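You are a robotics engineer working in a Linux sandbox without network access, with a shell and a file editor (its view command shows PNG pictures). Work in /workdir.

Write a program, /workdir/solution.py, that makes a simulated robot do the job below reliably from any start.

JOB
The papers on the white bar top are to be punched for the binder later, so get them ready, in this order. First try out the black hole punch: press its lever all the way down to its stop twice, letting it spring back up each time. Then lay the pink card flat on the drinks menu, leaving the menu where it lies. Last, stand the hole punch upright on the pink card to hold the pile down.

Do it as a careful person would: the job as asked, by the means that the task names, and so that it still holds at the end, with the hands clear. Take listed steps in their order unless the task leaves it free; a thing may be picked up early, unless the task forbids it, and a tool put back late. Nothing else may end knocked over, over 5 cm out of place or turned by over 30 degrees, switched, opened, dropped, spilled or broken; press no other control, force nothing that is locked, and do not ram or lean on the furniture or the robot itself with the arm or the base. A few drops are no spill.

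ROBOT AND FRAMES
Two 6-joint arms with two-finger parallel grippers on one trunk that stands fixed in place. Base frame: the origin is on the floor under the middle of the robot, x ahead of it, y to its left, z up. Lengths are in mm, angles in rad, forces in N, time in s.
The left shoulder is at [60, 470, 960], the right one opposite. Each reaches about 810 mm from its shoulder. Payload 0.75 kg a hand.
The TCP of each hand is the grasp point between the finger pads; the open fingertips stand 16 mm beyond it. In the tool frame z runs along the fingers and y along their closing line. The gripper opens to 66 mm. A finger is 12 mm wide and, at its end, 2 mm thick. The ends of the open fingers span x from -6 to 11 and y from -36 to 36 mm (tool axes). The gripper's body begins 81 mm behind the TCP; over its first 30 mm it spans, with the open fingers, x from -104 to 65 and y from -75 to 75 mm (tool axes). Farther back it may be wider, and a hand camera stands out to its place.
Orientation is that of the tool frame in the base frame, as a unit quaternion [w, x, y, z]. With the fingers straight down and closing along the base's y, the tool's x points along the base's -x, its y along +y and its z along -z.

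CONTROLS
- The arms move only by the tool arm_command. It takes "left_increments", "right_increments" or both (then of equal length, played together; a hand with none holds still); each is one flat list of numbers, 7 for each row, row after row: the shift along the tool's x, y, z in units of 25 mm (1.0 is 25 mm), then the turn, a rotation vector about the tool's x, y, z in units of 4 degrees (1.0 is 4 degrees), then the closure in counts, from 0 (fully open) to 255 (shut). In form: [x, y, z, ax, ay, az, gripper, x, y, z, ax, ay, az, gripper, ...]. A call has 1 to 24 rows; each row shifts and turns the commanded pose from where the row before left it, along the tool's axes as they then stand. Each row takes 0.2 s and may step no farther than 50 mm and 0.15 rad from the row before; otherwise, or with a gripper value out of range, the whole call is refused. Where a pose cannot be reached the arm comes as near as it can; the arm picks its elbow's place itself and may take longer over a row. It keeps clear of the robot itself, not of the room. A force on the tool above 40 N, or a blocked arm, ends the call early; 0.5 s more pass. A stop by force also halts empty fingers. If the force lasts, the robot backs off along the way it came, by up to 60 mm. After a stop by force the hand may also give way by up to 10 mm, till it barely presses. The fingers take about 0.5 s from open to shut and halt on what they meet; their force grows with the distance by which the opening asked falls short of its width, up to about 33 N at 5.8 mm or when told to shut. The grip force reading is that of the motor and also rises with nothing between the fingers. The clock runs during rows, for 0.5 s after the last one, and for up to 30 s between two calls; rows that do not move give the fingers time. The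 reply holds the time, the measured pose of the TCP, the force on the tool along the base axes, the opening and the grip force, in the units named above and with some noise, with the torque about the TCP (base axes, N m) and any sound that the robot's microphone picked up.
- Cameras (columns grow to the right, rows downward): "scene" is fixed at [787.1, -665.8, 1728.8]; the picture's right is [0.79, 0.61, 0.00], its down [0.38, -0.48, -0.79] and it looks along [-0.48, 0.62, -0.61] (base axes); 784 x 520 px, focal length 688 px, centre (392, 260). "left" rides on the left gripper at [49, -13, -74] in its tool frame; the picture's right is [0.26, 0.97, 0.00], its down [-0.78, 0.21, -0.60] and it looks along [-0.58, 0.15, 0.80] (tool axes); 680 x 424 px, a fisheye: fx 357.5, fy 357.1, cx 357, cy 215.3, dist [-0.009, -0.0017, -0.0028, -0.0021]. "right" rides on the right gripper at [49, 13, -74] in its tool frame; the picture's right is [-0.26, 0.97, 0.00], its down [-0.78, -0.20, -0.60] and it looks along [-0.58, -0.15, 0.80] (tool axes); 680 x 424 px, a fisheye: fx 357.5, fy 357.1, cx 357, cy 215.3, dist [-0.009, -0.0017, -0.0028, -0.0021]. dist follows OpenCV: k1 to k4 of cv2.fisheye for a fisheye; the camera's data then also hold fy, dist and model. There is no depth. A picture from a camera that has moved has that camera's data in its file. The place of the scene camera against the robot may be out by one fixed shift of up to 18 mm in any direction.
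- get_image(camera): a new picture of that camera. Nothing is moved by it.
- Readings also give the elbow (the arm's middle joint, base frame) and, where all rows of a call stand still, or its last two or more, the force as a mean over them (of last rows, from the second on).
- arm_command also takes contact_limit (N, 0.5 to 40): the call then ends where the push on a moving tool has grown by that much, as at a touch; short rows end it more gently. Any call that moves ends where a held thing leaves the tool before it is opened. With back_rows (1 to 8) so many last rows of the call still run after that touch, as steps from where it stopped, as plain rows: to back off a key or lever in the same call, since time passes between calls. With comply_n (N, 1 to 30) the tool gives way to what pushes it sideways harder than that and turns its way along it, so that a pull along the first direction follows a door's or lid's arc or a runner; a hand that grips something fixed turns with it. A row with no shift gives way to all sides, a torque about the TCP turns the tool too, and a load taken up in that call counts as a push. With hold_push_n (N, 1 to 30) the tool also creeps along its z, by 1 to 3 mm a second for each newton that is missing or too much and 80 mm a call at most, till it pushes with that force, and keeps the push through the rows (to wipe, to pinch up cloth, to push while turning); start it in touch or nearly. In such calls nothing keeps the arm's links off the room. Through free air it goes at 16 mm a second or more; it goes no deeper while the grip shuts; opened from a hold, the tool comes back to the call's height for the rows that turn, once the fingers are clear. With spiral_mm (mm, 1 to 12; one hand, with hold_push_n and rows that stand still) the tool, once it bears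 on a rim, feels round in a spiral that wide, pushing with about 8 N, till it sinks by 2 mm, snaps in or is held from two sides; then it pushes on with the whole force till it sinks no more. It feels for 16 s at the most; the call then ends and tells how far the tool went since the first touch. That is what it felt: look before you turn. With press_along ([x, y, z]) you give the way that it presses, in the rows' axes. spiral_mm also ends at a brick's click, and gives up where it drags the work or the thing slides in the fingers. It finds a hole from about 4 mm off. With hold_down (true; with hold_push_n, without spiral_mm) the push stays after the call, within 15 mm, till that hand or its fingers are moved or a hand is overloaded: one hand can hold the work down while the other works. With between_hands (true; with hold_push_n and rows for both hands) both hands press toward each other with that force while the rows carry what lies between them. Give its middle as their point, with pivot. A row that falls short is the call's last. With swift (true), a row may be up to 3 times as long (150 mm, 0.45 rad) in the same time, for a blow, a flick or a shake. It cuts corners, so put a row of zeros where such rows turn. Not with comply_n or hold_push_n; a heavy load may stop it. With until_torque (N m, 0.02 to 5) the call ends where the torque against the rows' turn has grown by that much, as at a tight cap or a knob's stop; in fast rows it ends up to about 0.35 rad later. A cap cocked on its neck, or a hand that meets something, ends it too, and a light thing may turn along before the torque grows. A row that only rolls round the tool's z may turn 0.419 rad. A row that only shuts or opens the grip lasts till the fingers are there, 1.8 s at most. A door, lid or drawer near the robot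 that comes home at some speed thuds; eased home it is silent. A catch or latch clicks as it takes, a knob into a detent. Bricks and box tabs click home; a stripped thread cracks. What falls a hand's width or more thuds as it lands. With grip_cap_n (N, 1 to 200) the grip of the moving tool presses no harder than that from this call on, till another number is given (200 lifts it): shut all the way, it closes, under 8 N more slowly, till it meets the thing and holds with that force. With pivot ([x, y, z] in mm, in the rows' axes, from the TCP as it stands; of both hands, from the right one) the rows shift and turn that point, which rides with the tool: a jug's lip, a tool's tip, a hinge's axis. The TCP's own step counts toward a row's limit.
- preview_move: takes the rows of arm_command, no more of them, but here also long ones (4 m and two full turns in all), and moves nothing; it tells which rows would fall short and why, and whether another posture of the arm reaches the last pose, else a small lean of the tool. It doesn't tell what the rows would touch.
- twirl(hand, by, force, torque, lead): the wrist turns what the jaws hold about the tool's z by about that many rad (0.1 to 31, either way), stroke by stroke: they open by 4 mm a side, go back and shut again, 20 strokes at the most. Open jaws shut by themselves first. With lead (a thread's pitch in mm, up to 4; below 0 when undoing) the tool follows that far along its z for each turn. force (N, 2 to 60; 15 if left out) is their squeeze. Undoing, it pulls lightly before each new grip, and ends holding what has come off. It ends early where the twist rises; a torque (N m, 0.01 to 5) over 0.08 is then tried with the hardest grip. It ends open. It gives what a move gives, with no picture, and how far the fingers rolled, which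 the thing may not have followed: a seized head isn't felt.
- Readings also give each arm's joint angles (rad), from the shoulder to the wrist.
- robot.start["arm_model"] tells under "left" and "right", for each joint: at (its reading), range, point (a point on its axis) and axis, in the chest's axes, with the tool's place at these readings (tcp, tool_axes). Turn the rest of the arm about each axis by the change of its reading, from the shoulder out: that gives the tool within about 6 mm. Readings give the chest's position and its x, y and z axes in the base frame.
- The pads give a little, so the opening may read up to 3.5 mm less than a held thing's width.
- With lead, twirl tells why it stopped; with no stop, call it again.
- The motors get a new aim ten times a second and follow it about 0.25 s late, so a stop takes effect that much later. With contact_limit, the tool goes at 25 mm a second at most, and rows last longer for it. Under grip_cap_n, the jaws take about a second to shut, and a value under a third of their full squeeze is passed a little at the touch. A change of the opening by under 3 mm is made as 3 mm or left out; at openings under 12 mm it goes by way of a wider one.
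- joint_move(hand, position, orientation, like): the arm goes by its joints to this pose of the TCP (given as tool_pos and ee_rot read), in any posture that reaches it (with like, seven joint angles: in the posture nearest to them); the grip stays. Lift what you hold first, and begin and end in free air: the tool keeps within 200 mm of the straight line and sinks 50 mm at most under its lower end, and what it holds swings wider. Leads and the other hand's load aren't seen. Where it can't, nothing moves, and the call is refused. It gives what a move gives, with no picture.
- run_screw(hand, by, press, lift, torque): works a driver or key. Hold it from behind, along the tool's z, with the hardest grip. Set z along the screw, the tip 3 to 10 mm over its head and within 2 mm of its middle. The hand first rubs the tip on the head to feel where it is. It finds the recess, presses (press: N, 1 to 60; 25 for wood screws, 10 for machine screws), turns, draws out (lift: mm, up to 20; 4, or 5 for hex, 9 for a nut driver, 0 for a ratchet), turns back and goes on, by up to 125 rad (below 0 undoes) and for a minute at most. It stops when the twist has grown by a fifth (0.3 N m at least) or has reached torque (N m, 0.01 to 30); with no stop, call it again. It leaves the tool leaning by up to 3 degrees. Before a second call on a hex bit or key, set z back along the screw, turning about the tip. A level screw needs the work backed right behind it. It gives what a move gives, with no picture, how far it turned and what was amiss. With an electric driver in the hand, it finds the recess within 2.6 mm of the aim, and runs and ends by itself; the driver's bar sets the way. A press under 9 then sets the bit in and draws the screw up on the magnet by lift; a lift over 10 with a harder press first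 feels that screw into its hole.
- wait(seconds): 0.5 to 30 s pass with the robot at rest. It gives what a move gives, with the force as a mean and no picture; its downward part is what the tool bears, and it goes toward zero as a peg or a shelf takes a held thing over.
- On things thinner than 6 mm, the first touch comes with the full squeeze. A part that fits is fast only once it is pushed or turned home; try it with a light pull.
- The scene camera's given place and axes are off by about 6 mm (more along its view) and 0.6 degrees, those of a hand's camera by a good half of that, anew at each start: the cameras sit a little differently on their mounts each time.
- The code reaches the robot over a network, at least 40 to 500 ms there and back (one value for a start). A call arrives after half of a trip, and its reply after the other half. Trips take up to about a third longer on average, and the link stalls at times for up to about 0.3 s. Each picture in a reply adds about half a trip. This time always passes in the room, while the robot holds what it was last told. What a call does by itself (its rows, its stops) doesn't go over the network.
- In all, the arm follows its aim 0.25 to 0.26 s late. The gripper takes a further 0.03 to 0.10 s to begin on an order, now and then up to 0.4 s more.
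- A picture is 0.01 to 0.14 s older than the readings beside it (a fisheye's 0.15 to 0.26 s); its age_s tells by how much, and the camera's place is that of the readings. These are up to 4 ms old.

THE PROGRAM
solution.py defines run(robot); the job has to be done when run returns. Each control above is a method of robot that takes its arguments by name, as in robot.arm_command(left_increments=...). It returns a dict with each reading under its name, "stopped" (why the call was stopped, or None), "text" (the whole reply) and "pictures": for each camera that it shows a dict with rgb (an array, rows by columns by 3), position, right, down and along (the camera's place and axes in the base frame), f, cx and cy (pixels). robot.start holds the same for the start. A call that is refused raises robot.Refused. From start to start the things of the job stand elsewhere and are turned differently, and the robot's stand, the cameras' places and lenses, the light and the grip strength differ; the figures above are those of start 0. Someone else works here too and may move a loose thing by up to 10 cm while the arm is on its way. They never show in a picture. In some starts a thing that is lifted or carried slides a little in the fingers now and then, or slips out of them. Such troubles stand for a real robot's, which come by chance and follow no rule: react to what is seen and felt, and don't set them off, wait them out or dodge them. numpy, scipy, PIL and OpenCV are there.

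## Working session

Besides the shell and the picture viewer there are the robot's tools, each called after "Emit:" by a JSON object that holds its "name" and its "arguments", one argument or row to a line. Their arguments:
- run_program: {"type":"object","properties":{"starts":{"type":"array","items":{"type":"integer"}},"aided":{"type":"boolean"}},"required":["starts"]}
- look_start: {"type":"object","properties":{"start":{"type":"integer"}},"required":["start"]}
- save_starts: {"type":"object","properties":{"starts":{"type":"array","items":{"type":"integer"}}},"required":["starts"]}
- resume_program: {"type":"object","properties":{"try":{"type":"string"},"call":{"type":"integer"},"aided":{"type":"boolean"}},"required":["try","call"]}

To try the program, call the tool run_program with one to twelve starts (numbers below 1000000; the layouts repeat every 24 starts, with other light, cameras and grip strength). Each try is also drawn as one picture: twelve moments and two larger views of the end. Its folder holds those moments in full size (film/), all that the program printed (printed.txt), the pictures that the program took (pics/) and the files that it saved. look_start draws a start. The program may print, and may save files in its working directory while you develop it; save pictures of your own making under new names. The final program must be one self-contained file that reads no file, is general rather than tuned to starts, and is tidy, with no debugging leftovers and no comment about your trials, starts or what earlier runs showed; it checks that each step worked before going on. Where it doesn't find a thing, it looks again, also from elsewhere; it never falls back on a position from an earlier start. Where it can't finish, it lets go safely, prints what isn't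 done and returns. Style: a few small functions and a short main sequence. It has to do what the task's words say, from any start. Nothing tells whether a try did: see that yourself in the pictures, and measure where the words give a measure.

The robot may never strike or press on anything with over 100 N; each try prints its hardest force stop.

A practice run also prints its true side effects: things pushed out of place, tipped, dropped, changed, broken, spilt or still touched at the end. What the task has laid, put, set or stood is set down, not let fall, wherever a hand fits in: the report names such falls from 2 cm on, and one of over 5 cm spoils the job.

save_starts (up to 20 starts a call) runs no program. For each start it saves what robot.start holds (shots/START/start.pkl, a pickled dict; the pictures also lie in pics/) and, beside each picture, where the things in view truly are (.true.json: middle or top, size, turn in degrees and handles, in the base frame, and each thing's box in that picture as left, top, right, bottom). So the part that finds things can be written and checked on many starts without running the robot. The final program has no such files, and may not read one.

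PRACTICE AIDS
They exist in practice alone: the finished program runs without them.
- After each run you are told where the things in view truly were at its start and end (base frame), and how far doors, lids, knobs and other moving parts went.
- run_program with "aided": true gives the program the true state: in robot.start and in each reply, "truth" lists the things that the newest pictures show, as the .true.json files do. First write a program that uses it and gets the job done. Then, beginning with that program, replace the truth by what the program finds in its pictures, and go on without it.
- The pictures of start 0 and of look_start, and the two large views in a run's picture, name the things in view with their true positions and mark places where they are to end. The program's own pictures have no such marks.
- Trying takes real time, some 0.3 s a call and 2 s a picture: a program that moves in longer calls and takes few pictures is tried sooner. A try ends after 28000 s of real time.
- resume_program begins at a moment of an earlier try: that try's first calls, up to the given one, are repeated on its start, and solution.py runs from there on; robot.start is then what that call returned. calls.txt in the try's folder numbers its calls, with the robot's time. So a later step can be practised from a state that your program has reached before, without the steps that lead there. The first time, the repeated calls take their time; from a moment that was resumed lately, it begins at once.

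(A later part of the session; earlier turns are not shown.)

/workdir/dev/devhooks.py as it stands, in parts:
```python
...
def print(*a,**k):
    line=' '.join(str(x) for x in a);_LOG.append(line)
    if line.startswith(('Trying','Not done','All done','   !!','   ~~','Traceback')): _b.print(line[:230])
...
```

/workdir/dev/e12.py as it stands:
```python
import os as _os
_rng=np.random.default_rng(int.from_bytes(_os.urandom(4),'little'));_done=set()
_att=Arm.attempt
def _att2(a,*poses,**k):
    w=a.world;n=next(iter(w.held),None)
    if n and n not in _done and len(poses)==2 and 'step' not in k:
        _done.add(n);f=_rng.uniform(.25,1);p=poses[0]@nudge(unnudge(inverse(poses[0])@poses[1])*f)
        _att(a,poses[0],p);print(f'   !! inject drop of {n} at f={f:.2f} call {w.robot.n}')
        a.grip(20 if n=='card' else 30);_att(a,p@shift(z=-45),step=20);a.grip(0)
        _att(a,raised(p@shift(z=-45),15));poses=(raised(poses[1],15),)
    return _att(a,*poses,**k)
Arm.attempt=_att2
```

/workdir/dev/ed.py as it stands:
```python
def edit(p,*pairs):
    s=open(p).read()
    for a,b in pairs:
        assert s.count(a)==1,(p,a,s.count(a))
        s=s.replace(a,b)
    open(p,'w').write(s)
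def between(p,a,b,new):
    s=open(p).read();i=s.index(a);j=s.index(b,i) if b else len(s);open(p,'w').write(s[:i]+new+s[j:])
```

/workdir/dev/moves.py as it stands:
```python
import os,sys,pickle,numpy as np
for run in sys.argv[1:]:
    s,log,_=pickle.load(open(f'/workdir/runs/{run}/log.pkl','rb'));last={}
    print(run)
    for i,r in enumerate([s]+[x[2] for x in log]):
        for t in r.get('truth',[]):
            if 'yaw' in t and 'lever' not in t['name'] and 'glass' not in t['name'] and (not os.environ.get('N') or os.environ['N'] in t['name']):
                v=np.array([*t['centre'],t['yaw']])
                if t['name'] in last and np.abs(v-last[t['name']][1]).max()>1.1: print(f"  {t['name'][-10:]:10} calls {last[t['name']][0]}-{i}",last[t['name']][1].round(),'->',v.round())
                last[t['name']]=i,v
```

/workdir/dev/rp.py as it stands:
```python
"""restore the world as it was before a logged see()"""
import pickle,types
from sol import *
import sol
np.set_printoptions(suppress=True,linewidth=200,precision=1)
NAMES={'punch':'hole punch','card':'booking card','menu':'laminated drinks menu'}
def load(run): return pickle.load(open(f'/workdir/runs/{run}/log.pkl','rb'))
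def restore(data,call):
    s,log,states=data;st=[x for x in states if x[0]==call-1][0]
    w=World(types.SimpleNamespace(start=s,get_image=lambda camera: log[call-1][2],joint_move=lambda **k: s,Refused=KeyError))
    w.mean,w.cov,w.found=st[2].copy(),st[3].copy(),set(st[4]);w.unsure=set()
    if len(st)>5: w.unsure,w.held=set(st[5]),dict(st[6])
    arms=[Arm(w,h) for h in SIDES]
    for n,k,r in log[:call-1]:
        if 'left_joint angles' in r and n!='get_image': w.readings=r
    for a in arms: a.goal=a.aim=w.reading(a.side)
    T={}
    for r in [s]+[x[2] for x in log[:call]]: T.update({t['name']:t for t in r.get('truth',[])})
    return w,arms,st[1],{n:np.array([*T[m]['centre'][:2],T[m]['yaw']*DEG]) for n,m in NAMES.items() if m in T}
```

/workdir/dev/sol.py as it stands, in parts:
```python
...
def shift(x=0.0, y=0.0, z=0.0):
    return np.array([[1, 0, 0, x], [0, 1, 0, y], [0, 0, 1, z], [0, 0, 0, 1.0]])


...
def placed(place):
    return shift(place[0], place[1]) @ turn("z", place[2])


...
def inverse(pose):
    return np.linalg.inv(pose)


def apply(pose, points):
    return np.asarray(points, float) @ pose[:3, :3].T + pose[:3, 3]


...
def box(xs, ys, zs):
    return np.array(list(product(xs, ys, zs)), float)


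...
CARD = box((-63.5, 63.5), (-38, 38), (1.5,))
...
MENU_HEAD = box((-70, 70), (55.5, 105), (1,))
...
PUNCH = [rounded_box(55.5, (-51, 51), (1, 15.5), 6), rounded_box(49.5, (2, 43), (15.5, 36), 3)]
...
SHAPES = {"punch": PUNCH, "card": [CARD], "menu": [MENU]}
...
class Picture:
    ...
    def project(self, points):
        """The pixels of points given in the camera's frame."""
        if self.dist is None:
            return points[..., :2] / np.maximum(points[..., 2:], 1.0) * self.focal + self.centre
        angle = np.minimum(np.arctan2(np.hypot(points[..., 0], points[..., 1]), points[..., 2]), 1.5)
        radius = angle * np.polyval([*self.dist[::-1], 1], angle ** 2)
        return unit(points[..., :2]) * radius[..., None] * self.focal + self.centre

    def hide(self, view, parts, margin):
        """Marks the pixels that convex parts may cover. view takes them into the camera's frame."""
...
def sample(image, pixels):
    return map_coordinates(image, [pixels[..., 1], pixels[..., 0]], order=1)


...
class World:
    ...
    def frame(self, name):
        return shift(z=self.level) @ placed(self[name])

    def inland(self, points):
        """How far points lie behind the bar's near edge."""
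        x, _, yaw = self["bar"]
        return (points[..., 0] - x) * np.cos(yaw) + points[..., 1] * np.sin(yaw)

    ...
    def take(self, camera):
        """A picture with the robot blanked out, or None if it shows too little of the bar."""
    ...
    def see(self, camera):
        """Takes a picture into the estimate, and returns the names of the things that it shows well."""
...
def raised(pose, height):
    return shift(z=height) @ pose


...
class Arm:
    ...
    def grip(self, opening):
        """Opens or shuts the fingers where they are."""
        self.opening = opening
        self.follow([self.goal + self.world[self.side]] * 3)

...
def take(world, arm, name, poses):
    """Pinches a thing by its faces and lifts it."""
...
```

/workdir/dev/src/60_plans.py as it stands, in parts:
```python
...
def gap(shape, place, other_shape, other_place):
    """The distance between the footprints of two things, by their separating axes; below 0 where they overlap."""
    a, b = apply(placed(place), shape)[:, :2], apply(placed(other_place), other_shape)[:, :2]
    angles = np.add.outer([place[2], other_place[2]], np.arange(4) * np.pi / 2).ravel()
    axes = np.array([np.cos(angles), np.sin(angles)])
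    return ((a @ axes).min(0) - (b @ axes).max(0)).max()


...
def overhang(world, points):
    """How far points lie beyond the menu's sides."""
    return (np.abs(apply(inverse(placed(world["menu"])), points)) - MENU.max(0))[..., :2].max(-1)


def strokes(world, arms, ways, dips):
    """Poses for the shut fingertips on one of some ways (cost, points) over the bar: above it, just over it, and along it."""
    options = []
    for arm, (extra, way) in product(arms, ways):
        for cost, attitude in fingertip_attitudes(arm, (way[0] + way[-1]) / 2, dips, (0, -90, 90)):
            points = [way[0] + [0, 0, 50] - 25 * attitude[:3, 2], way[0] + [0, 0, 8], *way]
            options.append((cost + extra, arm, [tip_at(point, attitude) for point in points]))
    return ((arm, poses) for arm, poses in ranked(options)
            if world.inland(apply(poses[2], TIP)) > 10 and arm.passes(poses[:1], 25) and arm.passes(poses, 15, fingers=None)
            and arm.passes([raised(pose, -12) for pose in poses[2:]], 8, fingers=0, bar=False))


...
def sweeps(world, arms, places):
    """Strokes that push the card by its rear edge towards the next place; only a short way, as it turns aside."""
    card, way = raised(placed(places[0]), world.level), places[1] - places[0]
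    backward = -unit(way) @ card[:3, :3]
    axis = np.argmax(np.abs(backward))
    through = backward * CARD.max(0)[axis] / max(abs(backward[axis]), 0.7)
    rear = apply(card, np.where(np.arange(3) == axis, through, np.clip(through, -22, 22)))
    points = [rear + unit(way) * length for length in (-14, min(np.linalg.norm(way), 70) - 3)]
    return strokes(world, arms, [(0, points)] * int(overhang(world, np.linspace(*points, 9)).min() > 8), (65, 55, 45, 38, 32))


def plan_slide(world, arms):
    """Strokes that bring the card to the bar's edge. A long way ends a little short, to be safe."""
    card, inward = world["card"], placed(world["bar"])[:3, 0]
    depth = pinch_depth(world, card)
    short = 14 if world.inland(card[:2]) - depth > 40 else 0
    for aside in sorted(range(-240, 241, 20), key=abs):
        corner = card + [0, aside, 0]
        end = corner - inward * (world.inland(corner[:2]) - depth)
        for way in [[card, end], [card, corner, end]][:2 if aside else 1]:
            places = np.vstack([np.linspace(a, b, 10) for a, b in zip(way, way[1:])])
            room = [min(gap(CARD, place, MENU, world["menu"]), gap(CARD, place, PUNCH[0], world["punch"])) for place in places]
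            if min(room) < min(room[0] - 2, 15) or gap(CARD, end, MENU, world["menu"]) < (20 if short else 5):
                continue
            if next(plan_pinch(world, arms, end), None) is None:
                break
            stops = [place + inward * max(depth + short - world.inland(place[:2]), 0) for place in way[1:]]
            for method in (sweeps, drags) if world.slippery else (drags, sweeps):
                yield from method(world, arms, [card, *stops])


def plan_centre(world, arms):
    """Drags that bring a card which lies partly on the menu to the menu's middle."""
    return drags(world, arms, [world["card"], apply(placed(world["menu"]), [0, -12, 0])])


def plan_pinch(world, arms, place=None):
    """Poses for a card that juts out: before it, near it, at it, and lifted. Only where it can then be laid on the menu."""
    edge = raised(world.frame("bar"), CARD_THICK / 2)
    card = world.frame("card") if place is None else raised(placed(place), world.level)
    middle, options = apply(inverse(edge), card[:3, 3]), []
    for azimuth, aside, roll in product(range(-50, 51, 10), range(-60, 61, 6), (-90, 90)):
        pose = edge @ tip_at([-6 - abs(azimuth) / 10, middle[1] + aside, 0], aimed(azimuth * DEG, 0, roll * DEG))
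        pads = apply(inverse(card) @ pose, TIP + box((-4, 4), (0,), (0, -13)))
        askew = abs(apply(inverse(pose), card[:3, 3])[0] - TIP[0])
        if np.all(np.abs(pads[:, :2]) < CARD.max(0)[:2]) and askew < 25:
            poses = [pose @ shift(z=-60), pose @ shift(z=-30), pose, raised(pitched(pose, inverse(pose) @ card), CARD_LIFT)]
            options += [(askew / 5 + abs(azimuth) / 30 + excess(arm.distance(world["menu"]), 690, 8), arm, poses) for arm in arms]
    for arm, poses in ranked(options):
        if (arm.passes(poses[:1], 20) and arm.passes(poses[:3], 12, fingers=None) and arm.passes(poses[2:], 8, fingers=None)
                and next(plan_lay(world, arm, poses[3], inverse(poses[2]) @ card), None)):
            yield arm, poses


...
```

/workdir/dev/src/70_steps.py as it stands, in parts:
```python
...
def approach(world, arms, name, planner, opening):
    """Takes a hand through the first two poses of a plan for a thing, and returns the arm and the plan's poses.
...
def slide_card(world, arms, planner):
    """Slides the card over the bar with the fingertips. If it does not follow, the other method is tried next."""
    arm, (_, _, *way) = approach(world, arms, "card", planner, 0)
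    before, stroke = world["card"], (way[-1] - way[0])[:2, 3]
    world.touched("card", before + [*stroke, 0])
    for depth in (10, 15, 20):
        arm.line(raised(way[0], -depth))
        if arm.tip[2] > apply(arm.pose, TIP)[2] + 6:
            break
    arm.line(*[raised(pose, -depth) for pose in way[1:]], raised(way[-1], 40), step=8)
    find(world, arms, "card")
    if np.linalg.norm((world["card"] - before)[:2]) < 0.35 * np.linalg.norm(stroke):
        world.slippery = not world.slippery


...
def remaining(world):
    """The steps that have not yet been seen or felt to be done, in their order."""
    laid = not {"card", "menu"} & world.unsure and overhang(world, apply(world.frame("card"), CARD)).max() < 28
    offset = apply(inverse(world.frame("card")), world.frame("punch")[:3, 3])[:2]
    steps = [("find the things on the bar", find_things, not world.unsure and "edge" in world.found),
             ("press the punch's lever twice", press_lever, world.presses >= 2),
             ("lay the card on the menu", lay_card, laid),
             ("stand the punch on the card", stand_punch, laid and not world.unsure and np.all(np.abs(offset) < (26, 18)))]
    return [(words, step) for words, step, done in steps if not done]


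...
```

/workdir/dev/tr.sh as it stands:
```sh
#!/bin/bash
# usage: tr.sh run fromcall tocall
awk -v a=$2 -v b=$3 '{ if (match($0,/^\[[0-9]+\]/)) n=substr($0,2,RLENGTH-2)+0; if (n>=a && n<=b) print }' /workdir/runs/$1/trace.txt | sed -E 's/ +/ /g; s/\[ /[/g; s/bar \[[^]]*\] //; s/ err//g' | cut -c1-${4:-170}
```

```bash
cd /workdir/dev; export OMP_NUM_THREADS=1; python3 - <<'EOF'
from ed import *
P='src/60_plans.py';S='src/70_steps.py'
edit(P,('''over the bar: above it, just over it, and along it."""''','''on the bar: above, just over, along, and off it."""'''),
('''way[0] + [0, 0, 8], *way]''','''way[0] + [0, 0, 8], *way, way[-1] + [0, 0, 30]]'''),
('''for pose in poses[2:]], 8, fingers=0, bar=False))''','''for pose in poses[2:-1]], 8, fingers=0, bar=False))'''),
('''raised(placed(places[0]), world.level), places[1] - places[0]''','''raised(placed(places[0]), world.level), (places[1] - places[0]) * [1, 1, 0]'''),
('''def plan_slide(world, arms):''','''def slides(world, arms, places):
    for method in (sweeps, drags) if world.slippery else (drags, sweeps):
        yield from method(world, arms, places)


def plan_slide(world, arms):'''),
('''            for method in (sweeps, drags) if world.slippery else (drags, sweeps):
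                yield from method(world, arms, [card, *stops])
''','''            yield from slides(world, arms, [card, *stops])
'''))
between(P,'def plan_centre','def plan_pinch','''def plan_centre(world, arms):
    """Strokes that bring a card which lies partly on the menu to its middle, or else to the bar's edge."""
    for shunt in (-12, -35, 12, 35):
        yield from slides(world, arms, [world["card"], apply(placed(world["menu"]), [0, shunt, 0])])
    yield from plan_slide(world, arms)


''')
edit(S,('''    arm, (_, _, *way) = approach(world, arms, "card", planner, 0)''','''    arm, (_, _, *way, off) = approach(world, arms, "card", planner, 0)'''),
('''raised(way[-1], 40), step=8)''','''off, step=8)'''),
('''    laid = not {"card", "menu"} & world.unsure and overhang(world, apply(world.frame("card"), CARD)).max() < 28
''','''    covered = gap(CARD, world["card"], PUNCH[0], world["punch"]) < 0
    beyond = overhang(world, world.frame("card")[:3, 3] if covered else apply(world.frame("card"), CARD)).max()
    laid = not {"card", "menu"} & world.unsure and beyond < (-10 if covered else 28)
'''))
edit('e12.py',("a.grip(20 if n=='card' else 30);_att(a,p@shift(z=-45),step=20);a.grip(0)","a.grip(20 if n=='card' else 60);_att(a,*([raised(p,-20),raised(p@shift(z=-45),-20)] if n=='punch' else [p@shift(z=-45)]),step=20);a.grip(0)"))
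EOF
./mk.sh e12.py
```

```text
(no output)
```

Emit:
{"name": "run_program", "arguments": {
  "starts": [25,34,31,30,32,33,38,43],
  "aided": true
}}

```text
start 25: the program ran to its end; ended at 305 s after 175 calls; force stops 0; side effects: none; picture: runs/019_start25/film.png
truly, at the start (base frame, mm): hole punch lever middle [623.0, 261.0, 1093.0], turned to -0.0 degrees (shut 0.0, open 16.0); booking card middle [451.0, -191.0, 1036.0], turned 22.0 degrees; laminated drinks menu middle [545.0, 31.0, 1036.0], turned -79.0 degrees; hole punch middle [633.0, 265.0, 1054.0], turned -68.0 degrees
truly, at the end (base frame, mm): hole punch lever middle [527.0, 32.0, 1096.0], turned to -0.0 degrees (shut 0.0, open 16.0); booking card middle [529.0, 21.0, 1037.0], turned 46.0 degrees; laminated drinks menu middle [551.0, 30.0, 1035.0], turned -80.0 degrees; hole punch middle [537.0, 29.0, 1057.0], turned -106.0 degrees
truly, parts that move: hole punch lever turns from 0 (shut) to 16 (open) degrees: -0 at the start, -0 to 16 on the way, -0 at the end
   !! inject drop of card at f=0.77 call 105
Trying to lay the card on the menu: the card has slipped out.
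   !! inject drop of punch at f=0.47 call 140
Trying to stand the punch on the card: the punch has slipped out.
All done.

start 34: the program ran to its end; ended at 359 s after 206 calls; force stops 0; side effects: none; picture: runs/019_start34/film.png
truly, at the start (base frame, mm): hole punch lever middle [533.0, 199.0, 1093.0], turned to -0.0 degrees (shut 0.0, open 16.0); booking card middle [513.0, -340.0, 1036.0], turned 117.0 degrees; laminated drinks menu middle [557.0, -125.0, 1036.0], turned 91.0 degrees; hole punch middle [533.0, 209.0, 1054.0], turned -2.0 degrees
truly, at the end (base frame, mm): hole punch lever middle [567.0, -134.0, 1096.0], turned to -0.0 degrees (shut 0.0, open 16.0); booking card middle [563.0, -145.0, 1037.0], turned 151.0 degrees; laminated drinks menu middle [558.0, -124.0, 1035.0], turned 91.0 degrees; hole punch middle [571.0, -125.0, 1057.0], turned -22.0 degrees
truly, parts that move: hole punch lever turns from 0 (shut) to 16 (open) degrees: -0 at the start, -0 to 16 on the way, -0 at the end
   !! inject drop of card at f=1.00 call 109
Trying to lay the card on the menu: the card has slipped out.
   !! inject drop of punch at f=0.92 call 163
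All done.

start 31: the program ran to its end; ended at 320 s after 188 calls; force stops 0; side effects: none; picture: runs/019_start31/film.png
truly, at the start (base frame, mm): hole punch lever middle [514.0, 20.0, 1093.0], turned to -0.0 degrees (shut 0.0, open 16.0); booking card middle [463.0, -351.0, 1036.0], turned -135.0 degrees; laminated drinks menu middle [450.0, -176.0, 1036.0], turned -95.0 degrees; hole punch middle [511.0, 30.0, 1054.0], turned 14.0 degrees; tall glass middle [690.0, -586.0, 1110.0], turned 180.0 degrees
truly, at the end (base frame, mm): hole punch lever middle [437.0, -191.0, 1096.0], turned to -0.0 degrees (shut 0.0, open 16.0); booking card middle [426.0, -197.0, 1037.0], turned -161.0 degrees; laminated drinks menu middle [443.0, -177.0, 1035.0], turned -99.0 degrees; hole punch middle [435.0, -181.0, 1057.0], turned 14.0 degrees; tall glass middle [690.0, -586.0, 1110.0], turned 180.0 degrees
truly, parts that move: hole punch lever turns from 0 (shut) to 16 (open) degrees: -0 at the start, -0 to 16 on the way, -0 at the end
   !! inject drop of card at f=1.00 call 116
Trying to lay the card on the menu: the card has slipped out.
   !! inject drop of punch at f=0.72 call 141
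All done.

start 30: the program ran to its end; ended at 326 s after 185 calls; force stops 0; side effects: none; picture: runs/019_start30/film.png
truly, at the start (base frame, mm): hole punch lever middle [495.0, 165.0, 1093.0], turned to -0.0 degrees (shut 0.0, open 16.0); booking card middle [410.0, -200.0, 1036.0], turned -144.0 degrees; laminated drinks menu middle [488.0, 4.0, 1036.0], turned 93.0 degrees; hole punch middle [505.0, 167.0, 1054.0], turned -79.0 degrees; tall glass middle [690.0, -421.0, 1110.0], turned 180.0 degrees
truly, at the end (base frame, mm): hole punch lever middle [506.0, 5.0, 1096.0], turned to -0.0 degrees (shut 0.0, open 16.0); booking card middle [517.0, 2.0, 1037.0], turned -117.0 degrees; laminated drinks menu middle [488.0, 4.0, 1035.0], turned 93.0 degrees; hole punch middle [516.0, 2.0, 1057.0], turned -107.0 degrees; tall glass middle [690.0, -421.0, 1110.0], turned 180.0 degrees
truly, parts that move: hole punch lever turns from 0 (shut) to 16 (open) degrees: -0 at the start, -0 to 16 on the way, -0 at the end
   !! inject drop of card at f=0.88 call 108
Trying to lay the card on the menu: the card has slipped out.
   !! inject drop of punch at f=0.60 call 147
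Trying to stand the punch on the card: the punch has slipped out.
All done.

start 32: the program ran to its end; ended at 279 s after 162 calls; force stops 0; side effects: none; picture: runs/019_start32/film.png
truly, at the start (base frame, mm): hole punch lever middle [371.0, 287.0, 1093.0], turned to -0.0 degrees (shut 0.0, open 16.0); booking card middle [414.0, -213.0, 1036.0], turned 107.0 degrees; laminated drinks menu middle [423.0, 58.0, 1036.0], turned -6.0 degrees; hole punch middle [381.0, 288.0, 1054.0], turned -85.0 degrees; tall glass middle [690.0, -387.0, 1110.0], turned 180.0 degrees
truly, at the end (base frame, mm): hole punch lever middle [427.0, 59.0, 1096.0], turned to -0.0 degrees (shut 0.0, open 16.0); booking card middle [436.0, 44.0, 1037.0], turned 174.0 degrees; laminated drinks menu middle [440.0, 58.0, 1035.0], turned -6.0 degrees; hole punch middle [437.0, 58.0, 1057.0], turned -96.0 degrees; tall glass middle [690.0, -387.0, 1110.0], turned 180.0 degrees
truly, parts that move: hole punch lever turns from 0 (shut) to 16 (open) degrees: -0 at the start, -0 to 16 on the way, -0 at the end
   !! inject drop of card at f=0.98 call 99
Trying to lay the card on the menu: the card has slipped out.
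   !! inject drop of punch at f=0.61 call 121
Trying to stand the punch on the card: the punch has slipped out.
All done.

start 33: the program ran to its end; ended at 424 s after 242 calls; force stops 0; side effects: booking card tipped; picture: runs/019_start33/film.png
truly, at the start (base frame, mm): hole punch lever middle [596.0, 161.0, 1093.0], turned to -0.0 degrees (shut 0.0, open 16.0); booking card middle [448.0, -314.0, 1036.0], turned -30.0 degrees; laminated drinks menu middle [506.0, -100.0, 1036.0], turned 168.0 degrees; hole punch middle [586.0, 164.0, 1054.0], turned 74.0 degrees; tall glass middle [690.0, -417.0, 1110.0], turned 180.0 degrees
truly, at the end (base frame, mm): hole punch lever middle [523.0, -74.0, 1095.0], turned to -0.0 degrees (shut 0.0, open 16.0); booking card middle [533.0, -161.0, 1037.0], turned -36.0 degrees; laminated drinks menu middle [501.0, -84.0, 1035.0], turned 171.0 degrees; hole punch middle [519.0, -85.0, 1057.0], turned 158.0 degrees; tall glass middle [690.0, -417.0, 1110.0], turned 180.0 degrees
truly, parts that move: hole punch lever turns from 0 (shut) to 16 (open) degrees: -0 at the start, -0 to 16 on the way, -0 at the end
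   !! inject drop of card at f=0.58 call 109
Trying to lay the card on the menu: the card has slipped out.
   !! inject drop of punch at f=0.67 call 193
All done.

start 38: the program ran to its end; ended at 502 s after 260 calls; force stops 0; side effects: none; picture: runs/019_start38/film.png
truly, at the start (base frame, mm): hole punch lever middle [542.0, 322.0, 1093.0], turned to -0.0 degrees (shut 0.0, open 16.0); booking card middle [523.0, -302.0, 1036.0], turned 151.0 degrees; laminated drinks menu middle [526.0, 9.0, 1036.0], turned -99.0 degrees; hole punch middle [539.0, 312.0, 1054.0], turned 165.0 degrees; tall glass middle [690.0, -417.0, 1110.0], turned 180.0 degrees
truly, at the end (base frame, mm): hole punch lever middle [515.0, 19.0, 1096.0], turned to -0.0 degrees (shut 0.0, open 16.0); booking card middle [515.0, 7.0, 1037.0], turned -171.0 degrees; laminated drinks menu middle [526.0, 9.0, 1035.0], turned -99.0 degrees; hole punch middle [516.0, 9.0, 1057.0], turned -171.0 degrees; tall glass middle [690.0, -417.0, 1110.0], turned 180.0 degrees
truly, parts that move: hole punch lever turns from 0 (shut) to 16 (open) degrees: -0 at the start, -0 to 16 on the way, -0 at the end
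   !! inject drop of card at f=0.43 call 101
Trying to lay the card on the menu: the card has slipped out.
   !! inject drop of punch at f=0.30 call 223
All done.

start 43: the program ran to its end; ended at 297 s after 154 calls; force stops 0; side effects: none; picture: runs/019_start43/film.png
truly, at the start (base frame, mm): hole punch lever middle [446.0, 264.0, 1093.0], turned to -0.0 degrees (shut 0.0, open 16.0); booking card middle [390.0, -238.0, 1036.0], turned -178.0 degrees; laminated drinks menu middle [544.0, 4.0, 1036.0], turned 169.0 degrees; hole punch middle [436.0, 261.0, 1054.0], turned 105.0 degrees; tall glass middle [690.0, -438.0, 1110.0], turned 180.0 degrees
truly, at the end (base frame, mm): hole punch lever middle [523.0, -15.0, 1096.0], turned to -0.0 degrees (shut 0.0, open 16.0); booking card middle [512.0, -24.0, 1037.0], turned -134.0 degrees; laminated drinks menu middle [545.0, -3.0, 1035.0], turned 169.0 degrees; hole punch middle [517.0, -23.0, 1057.0], turned 143.0 degrees; tall glass middle [690.0, -438.0, 1110.0], turned 180.0 degrees
truly, parts that move: hole punch lever turns from 0 (shut) to 16 (open) degrees: -0 at the start, -0 to 16 on the way, -0 at the end
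   !! inject drop of card at f=0.86 call 87
Trying to lay the card on the menu: the card has slipped out.
   !! inject drop of punch at f=0.77 call 111
All done.
```

```bash
cd /workdir/dev; export OMP_NUM_THREADS=1; for r in 33 38; do for n in card menu punch; do N=$n python3 moves.py 019_start$r | sed -E 's/ +/ /g' | awk '{split($0,a,"calls "); split(a[2],b,"-"); if (b[1]>100 || NF==1) print}' ; done;  grep "==" ../runs/019_start$r/trace.txt | awk '{printf "%s@%s ", $2,$5} END {print ""}'; done; ./tr.sh 019_start33 190 242 150 | grep -v travel
```

```text
019_start33
 oking card calls 106-107 [ 372. -317. 1036. -30.] -> [ 372. -317. 1040. -30.]
 oking card calls 107-108 [ 372. -317. 1040. -30.] -> [ 379. -318. 1082. -32.]
 oking card calls 108-109 [ 379. -318. 1082. -32.] -> [ 460. -187. 1081. -22.]
 oking card calls 109-110 [ 460. -187. 1081. -22.] -> [ 459. -186. 1069. -23.]
 oking card calls 110-111 [ 459. -186. 1069. -23.] -> [ 446. -186. 1037. -22.]
 oking card calls 127-128 [ 446. -186. 1037. -22.] -> [ 448. -184. 1037. -22.]
 oking card calls 128-129 [ 448. -184. 1037. -22.] -> [ 515. -89. 1037. -23.]
 oking card calls 193-194 [ 515. -89. 1037. -23.] -> [ 533. -151. 1037. -42.]
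 oking card calls 194-195 [ 533. -151. 1037. -42.] -> [ 533. -140. 1037. -37.]
 oking card calls 195-196 [ 533. -140. 1037. -37.] -> [ 530. -132. 1037. -39.]
 oking card calls 200-201 [ 530. -131. 1037. -39.] -> [ 536. -164. 1037. -36.]
 oking card calls 226-227 [ 536. -164. 1037. -36.] -> [ 536. -162. 1037. -35.]
 oking card calls 227-228 [ 536. -162. 1037. -35.] -> [ 531. -156. 1037. -34.]
 oking card calls 233-234 [ 531. -156. 1037. -34.] -> [ 532. -158. 1037. -34.]
 oking card calls 234-235 [ 532. -158. 1037. -34.] -> [ 533. -161. 1037. -36.]
019_start33
 rinks menu calls 193-194 [ 506. -100. 1036. 168.] -> [ 508. -106. 1035. 168.]
 rinks menu calls 194-195 [ 508. -106. 1035. 168.] -> [ 503. -94. 1036. 173.]
 rinks menu calls 195-196 [ 503. -94. 1036. 173.] -> [ 501. -85. 1036. 171.]
019_start33
 hole punch calls 138-139 [ 586. 164. 1054. 74.] -> [ 581. 106. 1054. 104.]
 hole punch calls 151-152 [ 581. 106. 1054. 104.] -> [ 647. 132. 1054. 124.]
 hole punch calls 168-169 [ 647. 132. 1054. 124.] -> [ 613. 98. 1054. 156.]
 hole punch calls 187-188 [ 613. 98. 1054. 157.] -> [ 610. 102. 1078. 159.]
 hole punch calls 188-189 [ 610. 102. 1078. 159.] -> [ 611. 102. 1081. 159.]
 hole punch calls 189-190 [ 611. 102. 1081. 159.] -> [ 611. 103. 1078. 159.]
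 hole punch calls 190-191 [ 611. 103. 1078. 159.] -> [ 611. 102. 1081. 159.]
 hole punch calls 191-192 [ 611. 102. 1081. 159.] -> [ 609. 102. 1084. 159.]
 hole punch calls 192-193 [ 609. 102. 1084. 159.] -> [ 542. -24. 1095. 159.]
 hole punch calls 193-194 [ 542. -24. 1095. 159.] -> [ 547. -14. 1066. 157.]
 hole punch calls 194-195 [ 547. -14. 1066. 157.] -> [ 535. 3. 1060. 161.]
 hole punch calls 195-196 [ 535. 3. 1060. 161.] -> [ 531. 2. 1073. 164.]
 hole punch calls 196-197 [ 531. 2. 1073. 164.] -> [ 533. 7. 1101. 164.]
 hole punch calls 197-198 [ 533. 7. 1101. 164.] -> [ 515. -94. 1089. 163.]
 hole punch calls 198-199 [ 515. -94. 1089. 163.] -> [ 515. -96. 1084. 163.]
 hole punch calls 200-201 [ 515. -95. 1084. 163.] -> [ 518. -119. 1057. 166.]
 hole punch calls 226-227 [ 518. -119. 1057. 166.] -> [ 517. -117. 1059. 167.]
 hole punch calls 227-228 [ 517. -117. 1059. 167.] -> [ 512. -112. 1078. 168.]
 hole punch calls 228-229 [ 512. -112. 1078. 168.] -> [ 515. -114. 1086. 168.]
 hole punch calls 229-230 [ 515. -114. 1086. 168.] -> [ 518. -83. 1084. 161.]
 hole punch calls 230-231 [ 518. -83. 1084. 161.] -> [ 515. -82. 1086. 160.]
 hole punch calls 231-232 [ 515. -82. 1086. 160.] -> [ 516. -82. 1091. 160.]
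 hole punch calls 233-234 [ 516. -82. 1091. 160.] -> [ 516. -84. 1064. 160.]
 hole punch calls 234-235 [ 516. -84. 1064. 160.] -> [ 519. -85. 1057. 158.]
survey@2 press_lever@25 press_lever@46 slide_card@68 slide_card@83 take@105 carry@108 let_go@114 slide_card@119 push_punch@131 push_punch@142 push_punch@156 take@184 carry@192 take@222 carry@229 
019_start38
 oking card calls 101-102 [ 441. -169. 1080. 157.] -> [ 440. -169. 1068. 157.]
 oking card calls 102-103 [ 440. -169. 1068. 157.] -> [ 427. -170. 1036. 159.]
 oking card calls 162-163 [ 427. -169. 1036. 159.] -> [ 388. -172. 1036. 159.]
 oking card calls 172-173 [ 388. -171. 1036. 159.] -> [ 370. -174. 1036. 159.]
 oking card calls 183-184 [ 370. -173. 1036. 159.] -> [ 367. -174. 1036. 159.]
 oking card calls 198-199 [ 368. -173. 1037. 159.] -> [ 372. -174. 1079. 158.]
 oking card calls 199-200 [ 372. -174. 1079. 158.] -> [ 519. 15. 1077. -177.]
 oking card calls 201-202 [ 519. 15. 1077. -177.] -> [ 519. 14. 1066. -176.]
 oking card calls 202-203 [ 519. 14. 1066. -176.] -> [ 517. 13. 1059. -176.]
 oking card calls 203-204 [ 517. 13. 1059. -176.] -> [ 515. 10. 1042. -173.]
 oking card calls 204-205 [ 515. 10. 1042. -173.] -> [ 516. 8. 1037. -171.]
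019_start38
019_start38
 hole punch calls 220-221 [ 539. 312. 1055. 165.] -> [ 539. 313. 1082. 165.]
 hole punch calls 221-222 [ 539. 313. 1082. 165.] -> [ 539. 313. 1088. 165.]
 hole punch calls 222-223 [ 539. 313. 1088. 165.] -> [ 534. 222. 1089. 170.]
 hole punch calls 223-224 [ 534. 222. 1089. 170.] -> [ 534. 237. 1066. 167.]
 hole punch calls 224-225 [ 534. 237. 1066. 167.] -> [ 530. 254. 1055. 176.]
 hole punch calls 225-226 [ 530. 254. 1055. 176.] -> [ 529. 241. 1078. 175.]
 hole punch calls 226-227 [ 529. 241. 1078. 175.] -> [ 530. 241. 1110. 174.]
 hole punch calls 227-228 [ 530. 241. 1110. 174.] -> [ 521. 7. 1100. -177.]
 hole punch calls 228-229 [ 521. 7. 1100. -177.] -> [ 520. -14. 1100. -176.]
 hole punch calls 230-231 [ 520. -13. 1100. -176.] -> [ 520. -15. 1057. -175.]
 hole punch calls 247-248 [ 520. -15. 1057. -175.] -> [ 519. -13. 1078. -176.]
 hole punch calls 248-249 [ 519. -13. 1078. -176.] -> [ 518. -15. 1091. -176.]
 hole punch calls 249-250 [ 518. -15. 1091. -176.] -> [ 520. 8. 1085. -171.]
 hole punch calls 250-251 [ 520. 8. 1085. -171.] -> [ 518. 9. 1091. -171.]
 hole punch calls 252-253 [ 518. 9. 1091. -171.] -> [ 517. 9. 1058. -171.]
survey@2 press_lever@25 press_lever@44 slide_card@65 slide_card@78 take@96 carry@100 let_go@106 survey@132 slide_card@155 slide_card@165 slide_card@175 take@196 carry@199 take@217 carry@222 take@245 carry@249 
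[193] t=342 line l tip [544.8 -2.5 103.2] miss [-1.1 1.1 7.2] dq [-0.1 -0.4 -0.4 0.1 0.4 0.5] F [-20.5, 15.7, -9.3] w 9.0 26.0
 !! inject drop of punch at f=0.67 call 193
[194] t=345 grip l tip [544.9 -1.9 100.8] miss [-1. 1.7 4.8] dq [-0.1 -0.4 -0.2 -0.6 0.5 0.5] F [6.1, -1.8, 1.6] w 60.4 1.2
[195] t=346 line l tip [526.9 36.1 97.9] miss [-1.3 0.7 8.2] dq [0.1 -0.7 -0.1 0. -0.2 0.6] F [19.4, -14.8, 1.8] w 60.4 0.9
[196] t=348 grip l tip [526.5 38. 97.3] miss [-1.6 2.6 7.6] dq [-0.2 -0.8 0.1 0.2 0.3 0.6] F [12.3, -8.5, -0.3] w 9.4 26.2
[197] t=349 line l tip [528.8 39.1 126.8] miss [0.7 3.7 2.1] dq [-0.4 -0.5 0.6 0.7 -0. -0.4] F [-5.8, 2.7, -13.5] w 9.4 26.3
[198] t=352 line l tip [513.1 -62.7 117.1] miss [-1.3 1.8 6.1] dq [-0.2 -0.5 -0. 0.7 0.4 -0.3] F [-17.9, 17.3, -10.7] w 9.4 25.4
[200] t=353 see s e punch [98.5 198.1 -6.1] card [-13.1 46.7 16.7] menu [8. -10.9 -3.1] lev 1041.2
[201] t=357 line l tip [513.7 -63.4 69.6] miss [-0.7 1.2 13.6] dq [0. -0.9 -0.3 -0.2 -0.3 1.3] F [3.8, -1.2, 5.3] w 8.9 26.4
[202] t=359 grip l tip [513.8 -63.2 69.4] miss [-0.6 1.3 13.4] dq [0. -0.9 -0.3 -0.3 -0.3 1.5] F [0.4, -0.6, -0.1] w 43.9 0.0
[203] t=360 line l tip [510.4 -64.3 66.6] miss [-4. 0.3 4.5] dq [0.2 -0.8 0.6 -0.1 0. 0.2] F [-13.0, 11.1, -4.5] w 43.9 0.2
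[208] t=365 line l tip [487.4 -8.4 75.5] miss [-1. -0. -6.3] dq [0. 0.1 0.8 1.1 -0.1 -1.1] F [15.4, -14.5, 1.4] w 43.9 0.1
[211] t=373 see r ep punch [-0. 6. -0.3] card [-19. 80. 13.7] menu [8.2 -10.6 -3.1] lev 1041.0
[214] t=386 line l tip [475.4 -43.5 81.4] miss [-3.7 -1.7 2.2] dq [0.3 -0.2 -0.3 -1.1 0.7 1.2] F [3.0, -1.7, 7.0] w 43.0 0.0
[216] t=386 see l p punch [0.6 6.2 -0.5] card [-19. 79.8 13.7] menu [8.1 -10.9 -3.1] lev 1040.5
[217] t=386 see s ep punch [0.7 4.3 -0.3] card [-18.8 79.7 13.6] menu [8.4 -11. -3.1] lev 1040.5
[218] t=388 line l tip [499. -70.9 66.7] miss [1. 0.7 -2.3] dq [-0.1 0.1 0. 0.3 0.1 -0.5] F [-16.9, 16.3, -3.7] w 43.0 0.0
[221] t=390 see l p punch [1. 4.4 -0.6] card [-18.5 79.4 13.6] menu [8.6 -11.2 -3.1] lev 1040.3
[222] t=390 see s ep punch [1.1 4. -0.5] card [-18.4 79.4 13.6] menu [8.7 -11.3 -3.1] lev 1040.2
== take t=390 call 222
[223] t=392 line l tip [513.9 -96. 56. ] miss [-0.1 -0.1 -4.2] dq [0.1 0.1 0.4 -0.6 -0.2 0.5] F [-17.8, 18.7, -4.8] w 43.0 0.1
[227] t=396 grip l tip [514. -95.9 62.9] miss [0. -0. 2.7] dq [0.1 -0.2 0.1 -0.3 -0.6 0.4] F [12.6, -14.4, 0.7] w 9.6 26.3
[228] t=398 line l tip [513. -94.6 85.3] miss [-1. 1.3 -8.9] dq [-0. -0.2 1.3 0.1 0. -0.2] F [-21.0, 21.8, -13.3] w 8.9 26.4
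== carry t=398 call 229
[230] t=400 line l tip [518.2 -65. 90.8] miss [3.1 -0.1 -5.9] dq [0.1 0.4 0.2 -0.9 -0.8 0.4] F [22.7, -22.4, 0.6] w 8.9 26.2
[233] t=402 see s e punch [3.1 -33. 5.5] card [-13.4 71.4 11.6] menu [8.7 -11.3 -3.1] lev 1040.2
[234] t=405 line l tip [516.4 -64.3 71.1] miss [1.3 0.6 14.4] dq [-0. -0.5 -0.9 0.1 -0.3 0.5] F [4.3, -2.1, 4.5] w 8.9 25.7
[235] t=407 grip l tip [516.2 -64.2 70.4] miss [1.1 0.7 13.7] dq [-0. -0.5 -0.9 -0.3 -0.2 0.8] F [0.0, 0.4, -0.9] w 43.9 0.0
[236] t=408 line l tip [513. -65.6 68.6] miss [-2.1 -0.7 5.9] dq [0.2 -0.4 -0.1 -0. -0.1 0.2] F [-11.7, 11.0, -6.5] w 43.9 0.0
[238] t=410 line l tip [490.9 -8.5 77.3] miss [1.8 0.1 -5.1] dq [-0.2 0.5 -0.2 -0.5 0.4 0.3] F [15.2, -15.8, 1.3] w 43.9 0.0
[241] t=419 see r ep punch [-0. 5.7 0.7] card [-15.3 76.5 13.6] menu [7.8 -11.1 -3.1] lev 1040.1
All done.
```

View /workdir/runs/019_start33/film.png

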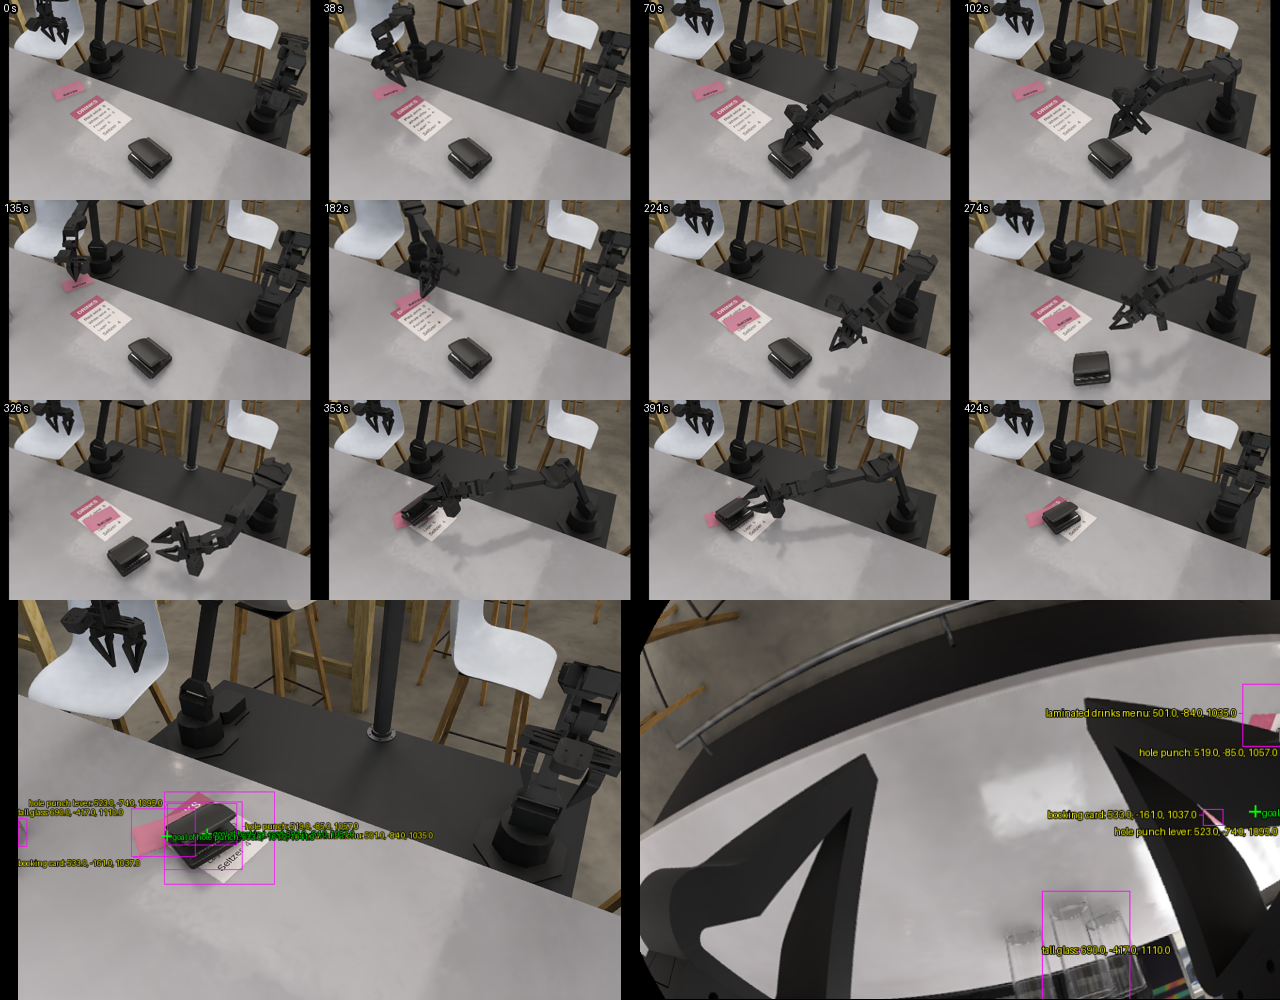

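```bash
cd /workdir/dev; export OMP_NUM_THREADS=1; cat > an21.py <<'EOF'
import os,sys
from rp import *
def stray(w,picture):
    view=w.view(picture,'menu',w.mean)
    for name in ('card','punch'): picture.hide(w.view(picture,name,w.mean),SHAPES[name],3)
    grid=box(range(-200,201,4),range(-220,221,4),(0,))
    near=lambda shape,pose: (np.abs(apply(inverse(pose)@placed(w['menu']),grid)-shape.mean(0))-np.ptp(shape,axis=0)/2)[:,:2].max(1)<M
    keep=~near(MENU_HEAD,placed(w['menu']))&~near(CARD,placed(w['card']))&(w.inland(apply(placed(w['menu']),grid))>10)
    px=picture.project(apply(view,grid[keep]))
    return 16*((sample(picture.features['pink'],px)>.5)*sample(picture.clear,px)).sum()
for run in sorted(os.listdir('/workdir/runs')):
    if run[:3] not in sys.argv[1:] or not os.path.exists(f'/workdir/runs/{run}/log.pkl'): continue
    data=load(run);out=[]
    for st in data[2][-3:]:
        c=st[0]+1;w,arms,cam,T=restore(data,c)
        if w.held or gap(CARD,w['card'],PUNCH[0],w['punch'])>0: continue
        w.see(cam);r=[]
        for M in (6,12):
            p=w.take(cam);r.append(round(stray(w,p)) if p else None)
        out.append(f'{cam[0]}{c} {r}')
    print(run,*out,'card err',np.round(np.hypot(*(w['card']-T['card'])[:2])),'menu',np.round(np.hypot(*(w['menu']-T['menu'])[:2])),flush=True)
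EOF
(python3 an21.py 012 015 > /tmp/a.txt &); python3 an21.py 017 018 019; sleep 20; cat /tmp/a.txt
```

```text
017_start26 l171 [0, 0] card err 3.0 menu 1.0
017_start35 r127 [0, 0] s128 [0, 0] card err 5.0 menu 4.0
017_start37 r173 [0, 0] s174 [0, 0] card err 8.0 menu 3.0
017_start41 r190 [0, 0] card err 4.0 menu 2.0
017_start42 l174 [0, 0] card err 5.0 menu 4.0
017_start47 r169 [0, 0] s170 [0, 0] card err 10.0 menu 8.0
018_start24 r192 [0, 0] s193 [0, 0] card err 1.0 menu 4.0
018_start25 card err 160.0 menu 5.0
018_start27 l291 [0, 0] card err 9.0 menu 8.0
018_start28 r166 [0, 0] s167 [0, 0] card err 2.0 menu 2.0
018_start29 s168 [0, 0] r184 [0, 0] card err 8.0 menu 6.0
018_start31 r168 [431, 143] s169 [0, 0] card err 27.0 menu 5.0
018_start34 s174 [0, 0] s175 [0, 0] s176 [0, 0] card err 1.0 menu 1.0
018_start36 r216 [0, 0] s217 [0, 0] card err 15.0 menu 13.0
019_start25 s160 [0, 0] l174 [283, 0] card err 16.0 menu 7.0
019_start30 s171 [0, 0] l184 [0, 0] card err 1.0 menu 1.0
019_start31 r185 [496, 160] s186 [14, 14] card err 18.0 menu 3.0
019_start32 l159 [74, 0] s160 [32, 0] card err 14.0 menu 2.0
019_start33 s222 [2194, 1634] r241 [2983, 1696] card err 78.0 menu 14.0
019_start34 s188 [1004, 736] r205 [774, 710] card err 25.0 menu 2.0
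019_start38 s245 [0, 0] l259 [0, 0] card err 7.0 menu 6.0
019_start43 s134 [14, 0] r153 [0, 0] card err 5.0 menu 11.0
012_start25 l131 [0, 0] card err 8.0 menu 7.0
012_start26 r139 [0, 0] card err 5.0 menu 2.0
012_start28 r118 [0, 0] s119 [0, 0] card err 3.0 menu 3.0
012_start30 r123 [0, 0] card err 1.0 menu 2.0
012_start32 l117 [0, 0] card err 2.0 menu 0.0
012_start33 r186 [0, 0] s187 [0, 0] card err 11.0 menu 6.0
012_start35 r197 [15, 0] card err 10.0 menu 4.0
012_start36 r121 [0, 0] card err 17.0 menu 15.0
012_start37 r423 [75, 0] s424 [0, 0] card err 10.0 menu 4.0
012_start38 l125 [0, 0] card err 9.0 menu 6.0
012_start39 l181 [0, 0] card err 10.0 menu 7.0
012_start40 r110 [0, 0] s111 [0, 0] card err 5.0 menu 4.0
015_start27 l140 [0, 0] card err 9.0 menu 8.0
015_start31 r152 [0, 0] s153 [0, 0] card err 7.0 menu 7.0
015_start34 r164 [0, 0] card err 2.0 menu 2.0
015_start35 r146 [0, 0] s147 [0, 0] card err 7.0 menu 5.0
015_start37 r131 [16, 0] s132 [0, 0] card err 9.0 menu 4.0
015_start41 r157 [64, 0] card err 6.0 menu 3.0
015_start42 l144 [0, 0] card err 4.0 menu 3.0
015_start43 l116 [0, 0] card err 11.0 menu 9.0
015_start44 r175 [0, 0] s176 [0, 0] card err 6.0 menu 8.0
015_start45 r174 [125, 0] s175 [32, 0] card err 5.0 menu 5.0
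015_start46 r135 [0, 0] s136 [0, 0] card err 5.0 menu 5.0
015_start47 r402 [0, 0] s403 [0, 0] card err 11.0 menu 8.0
```

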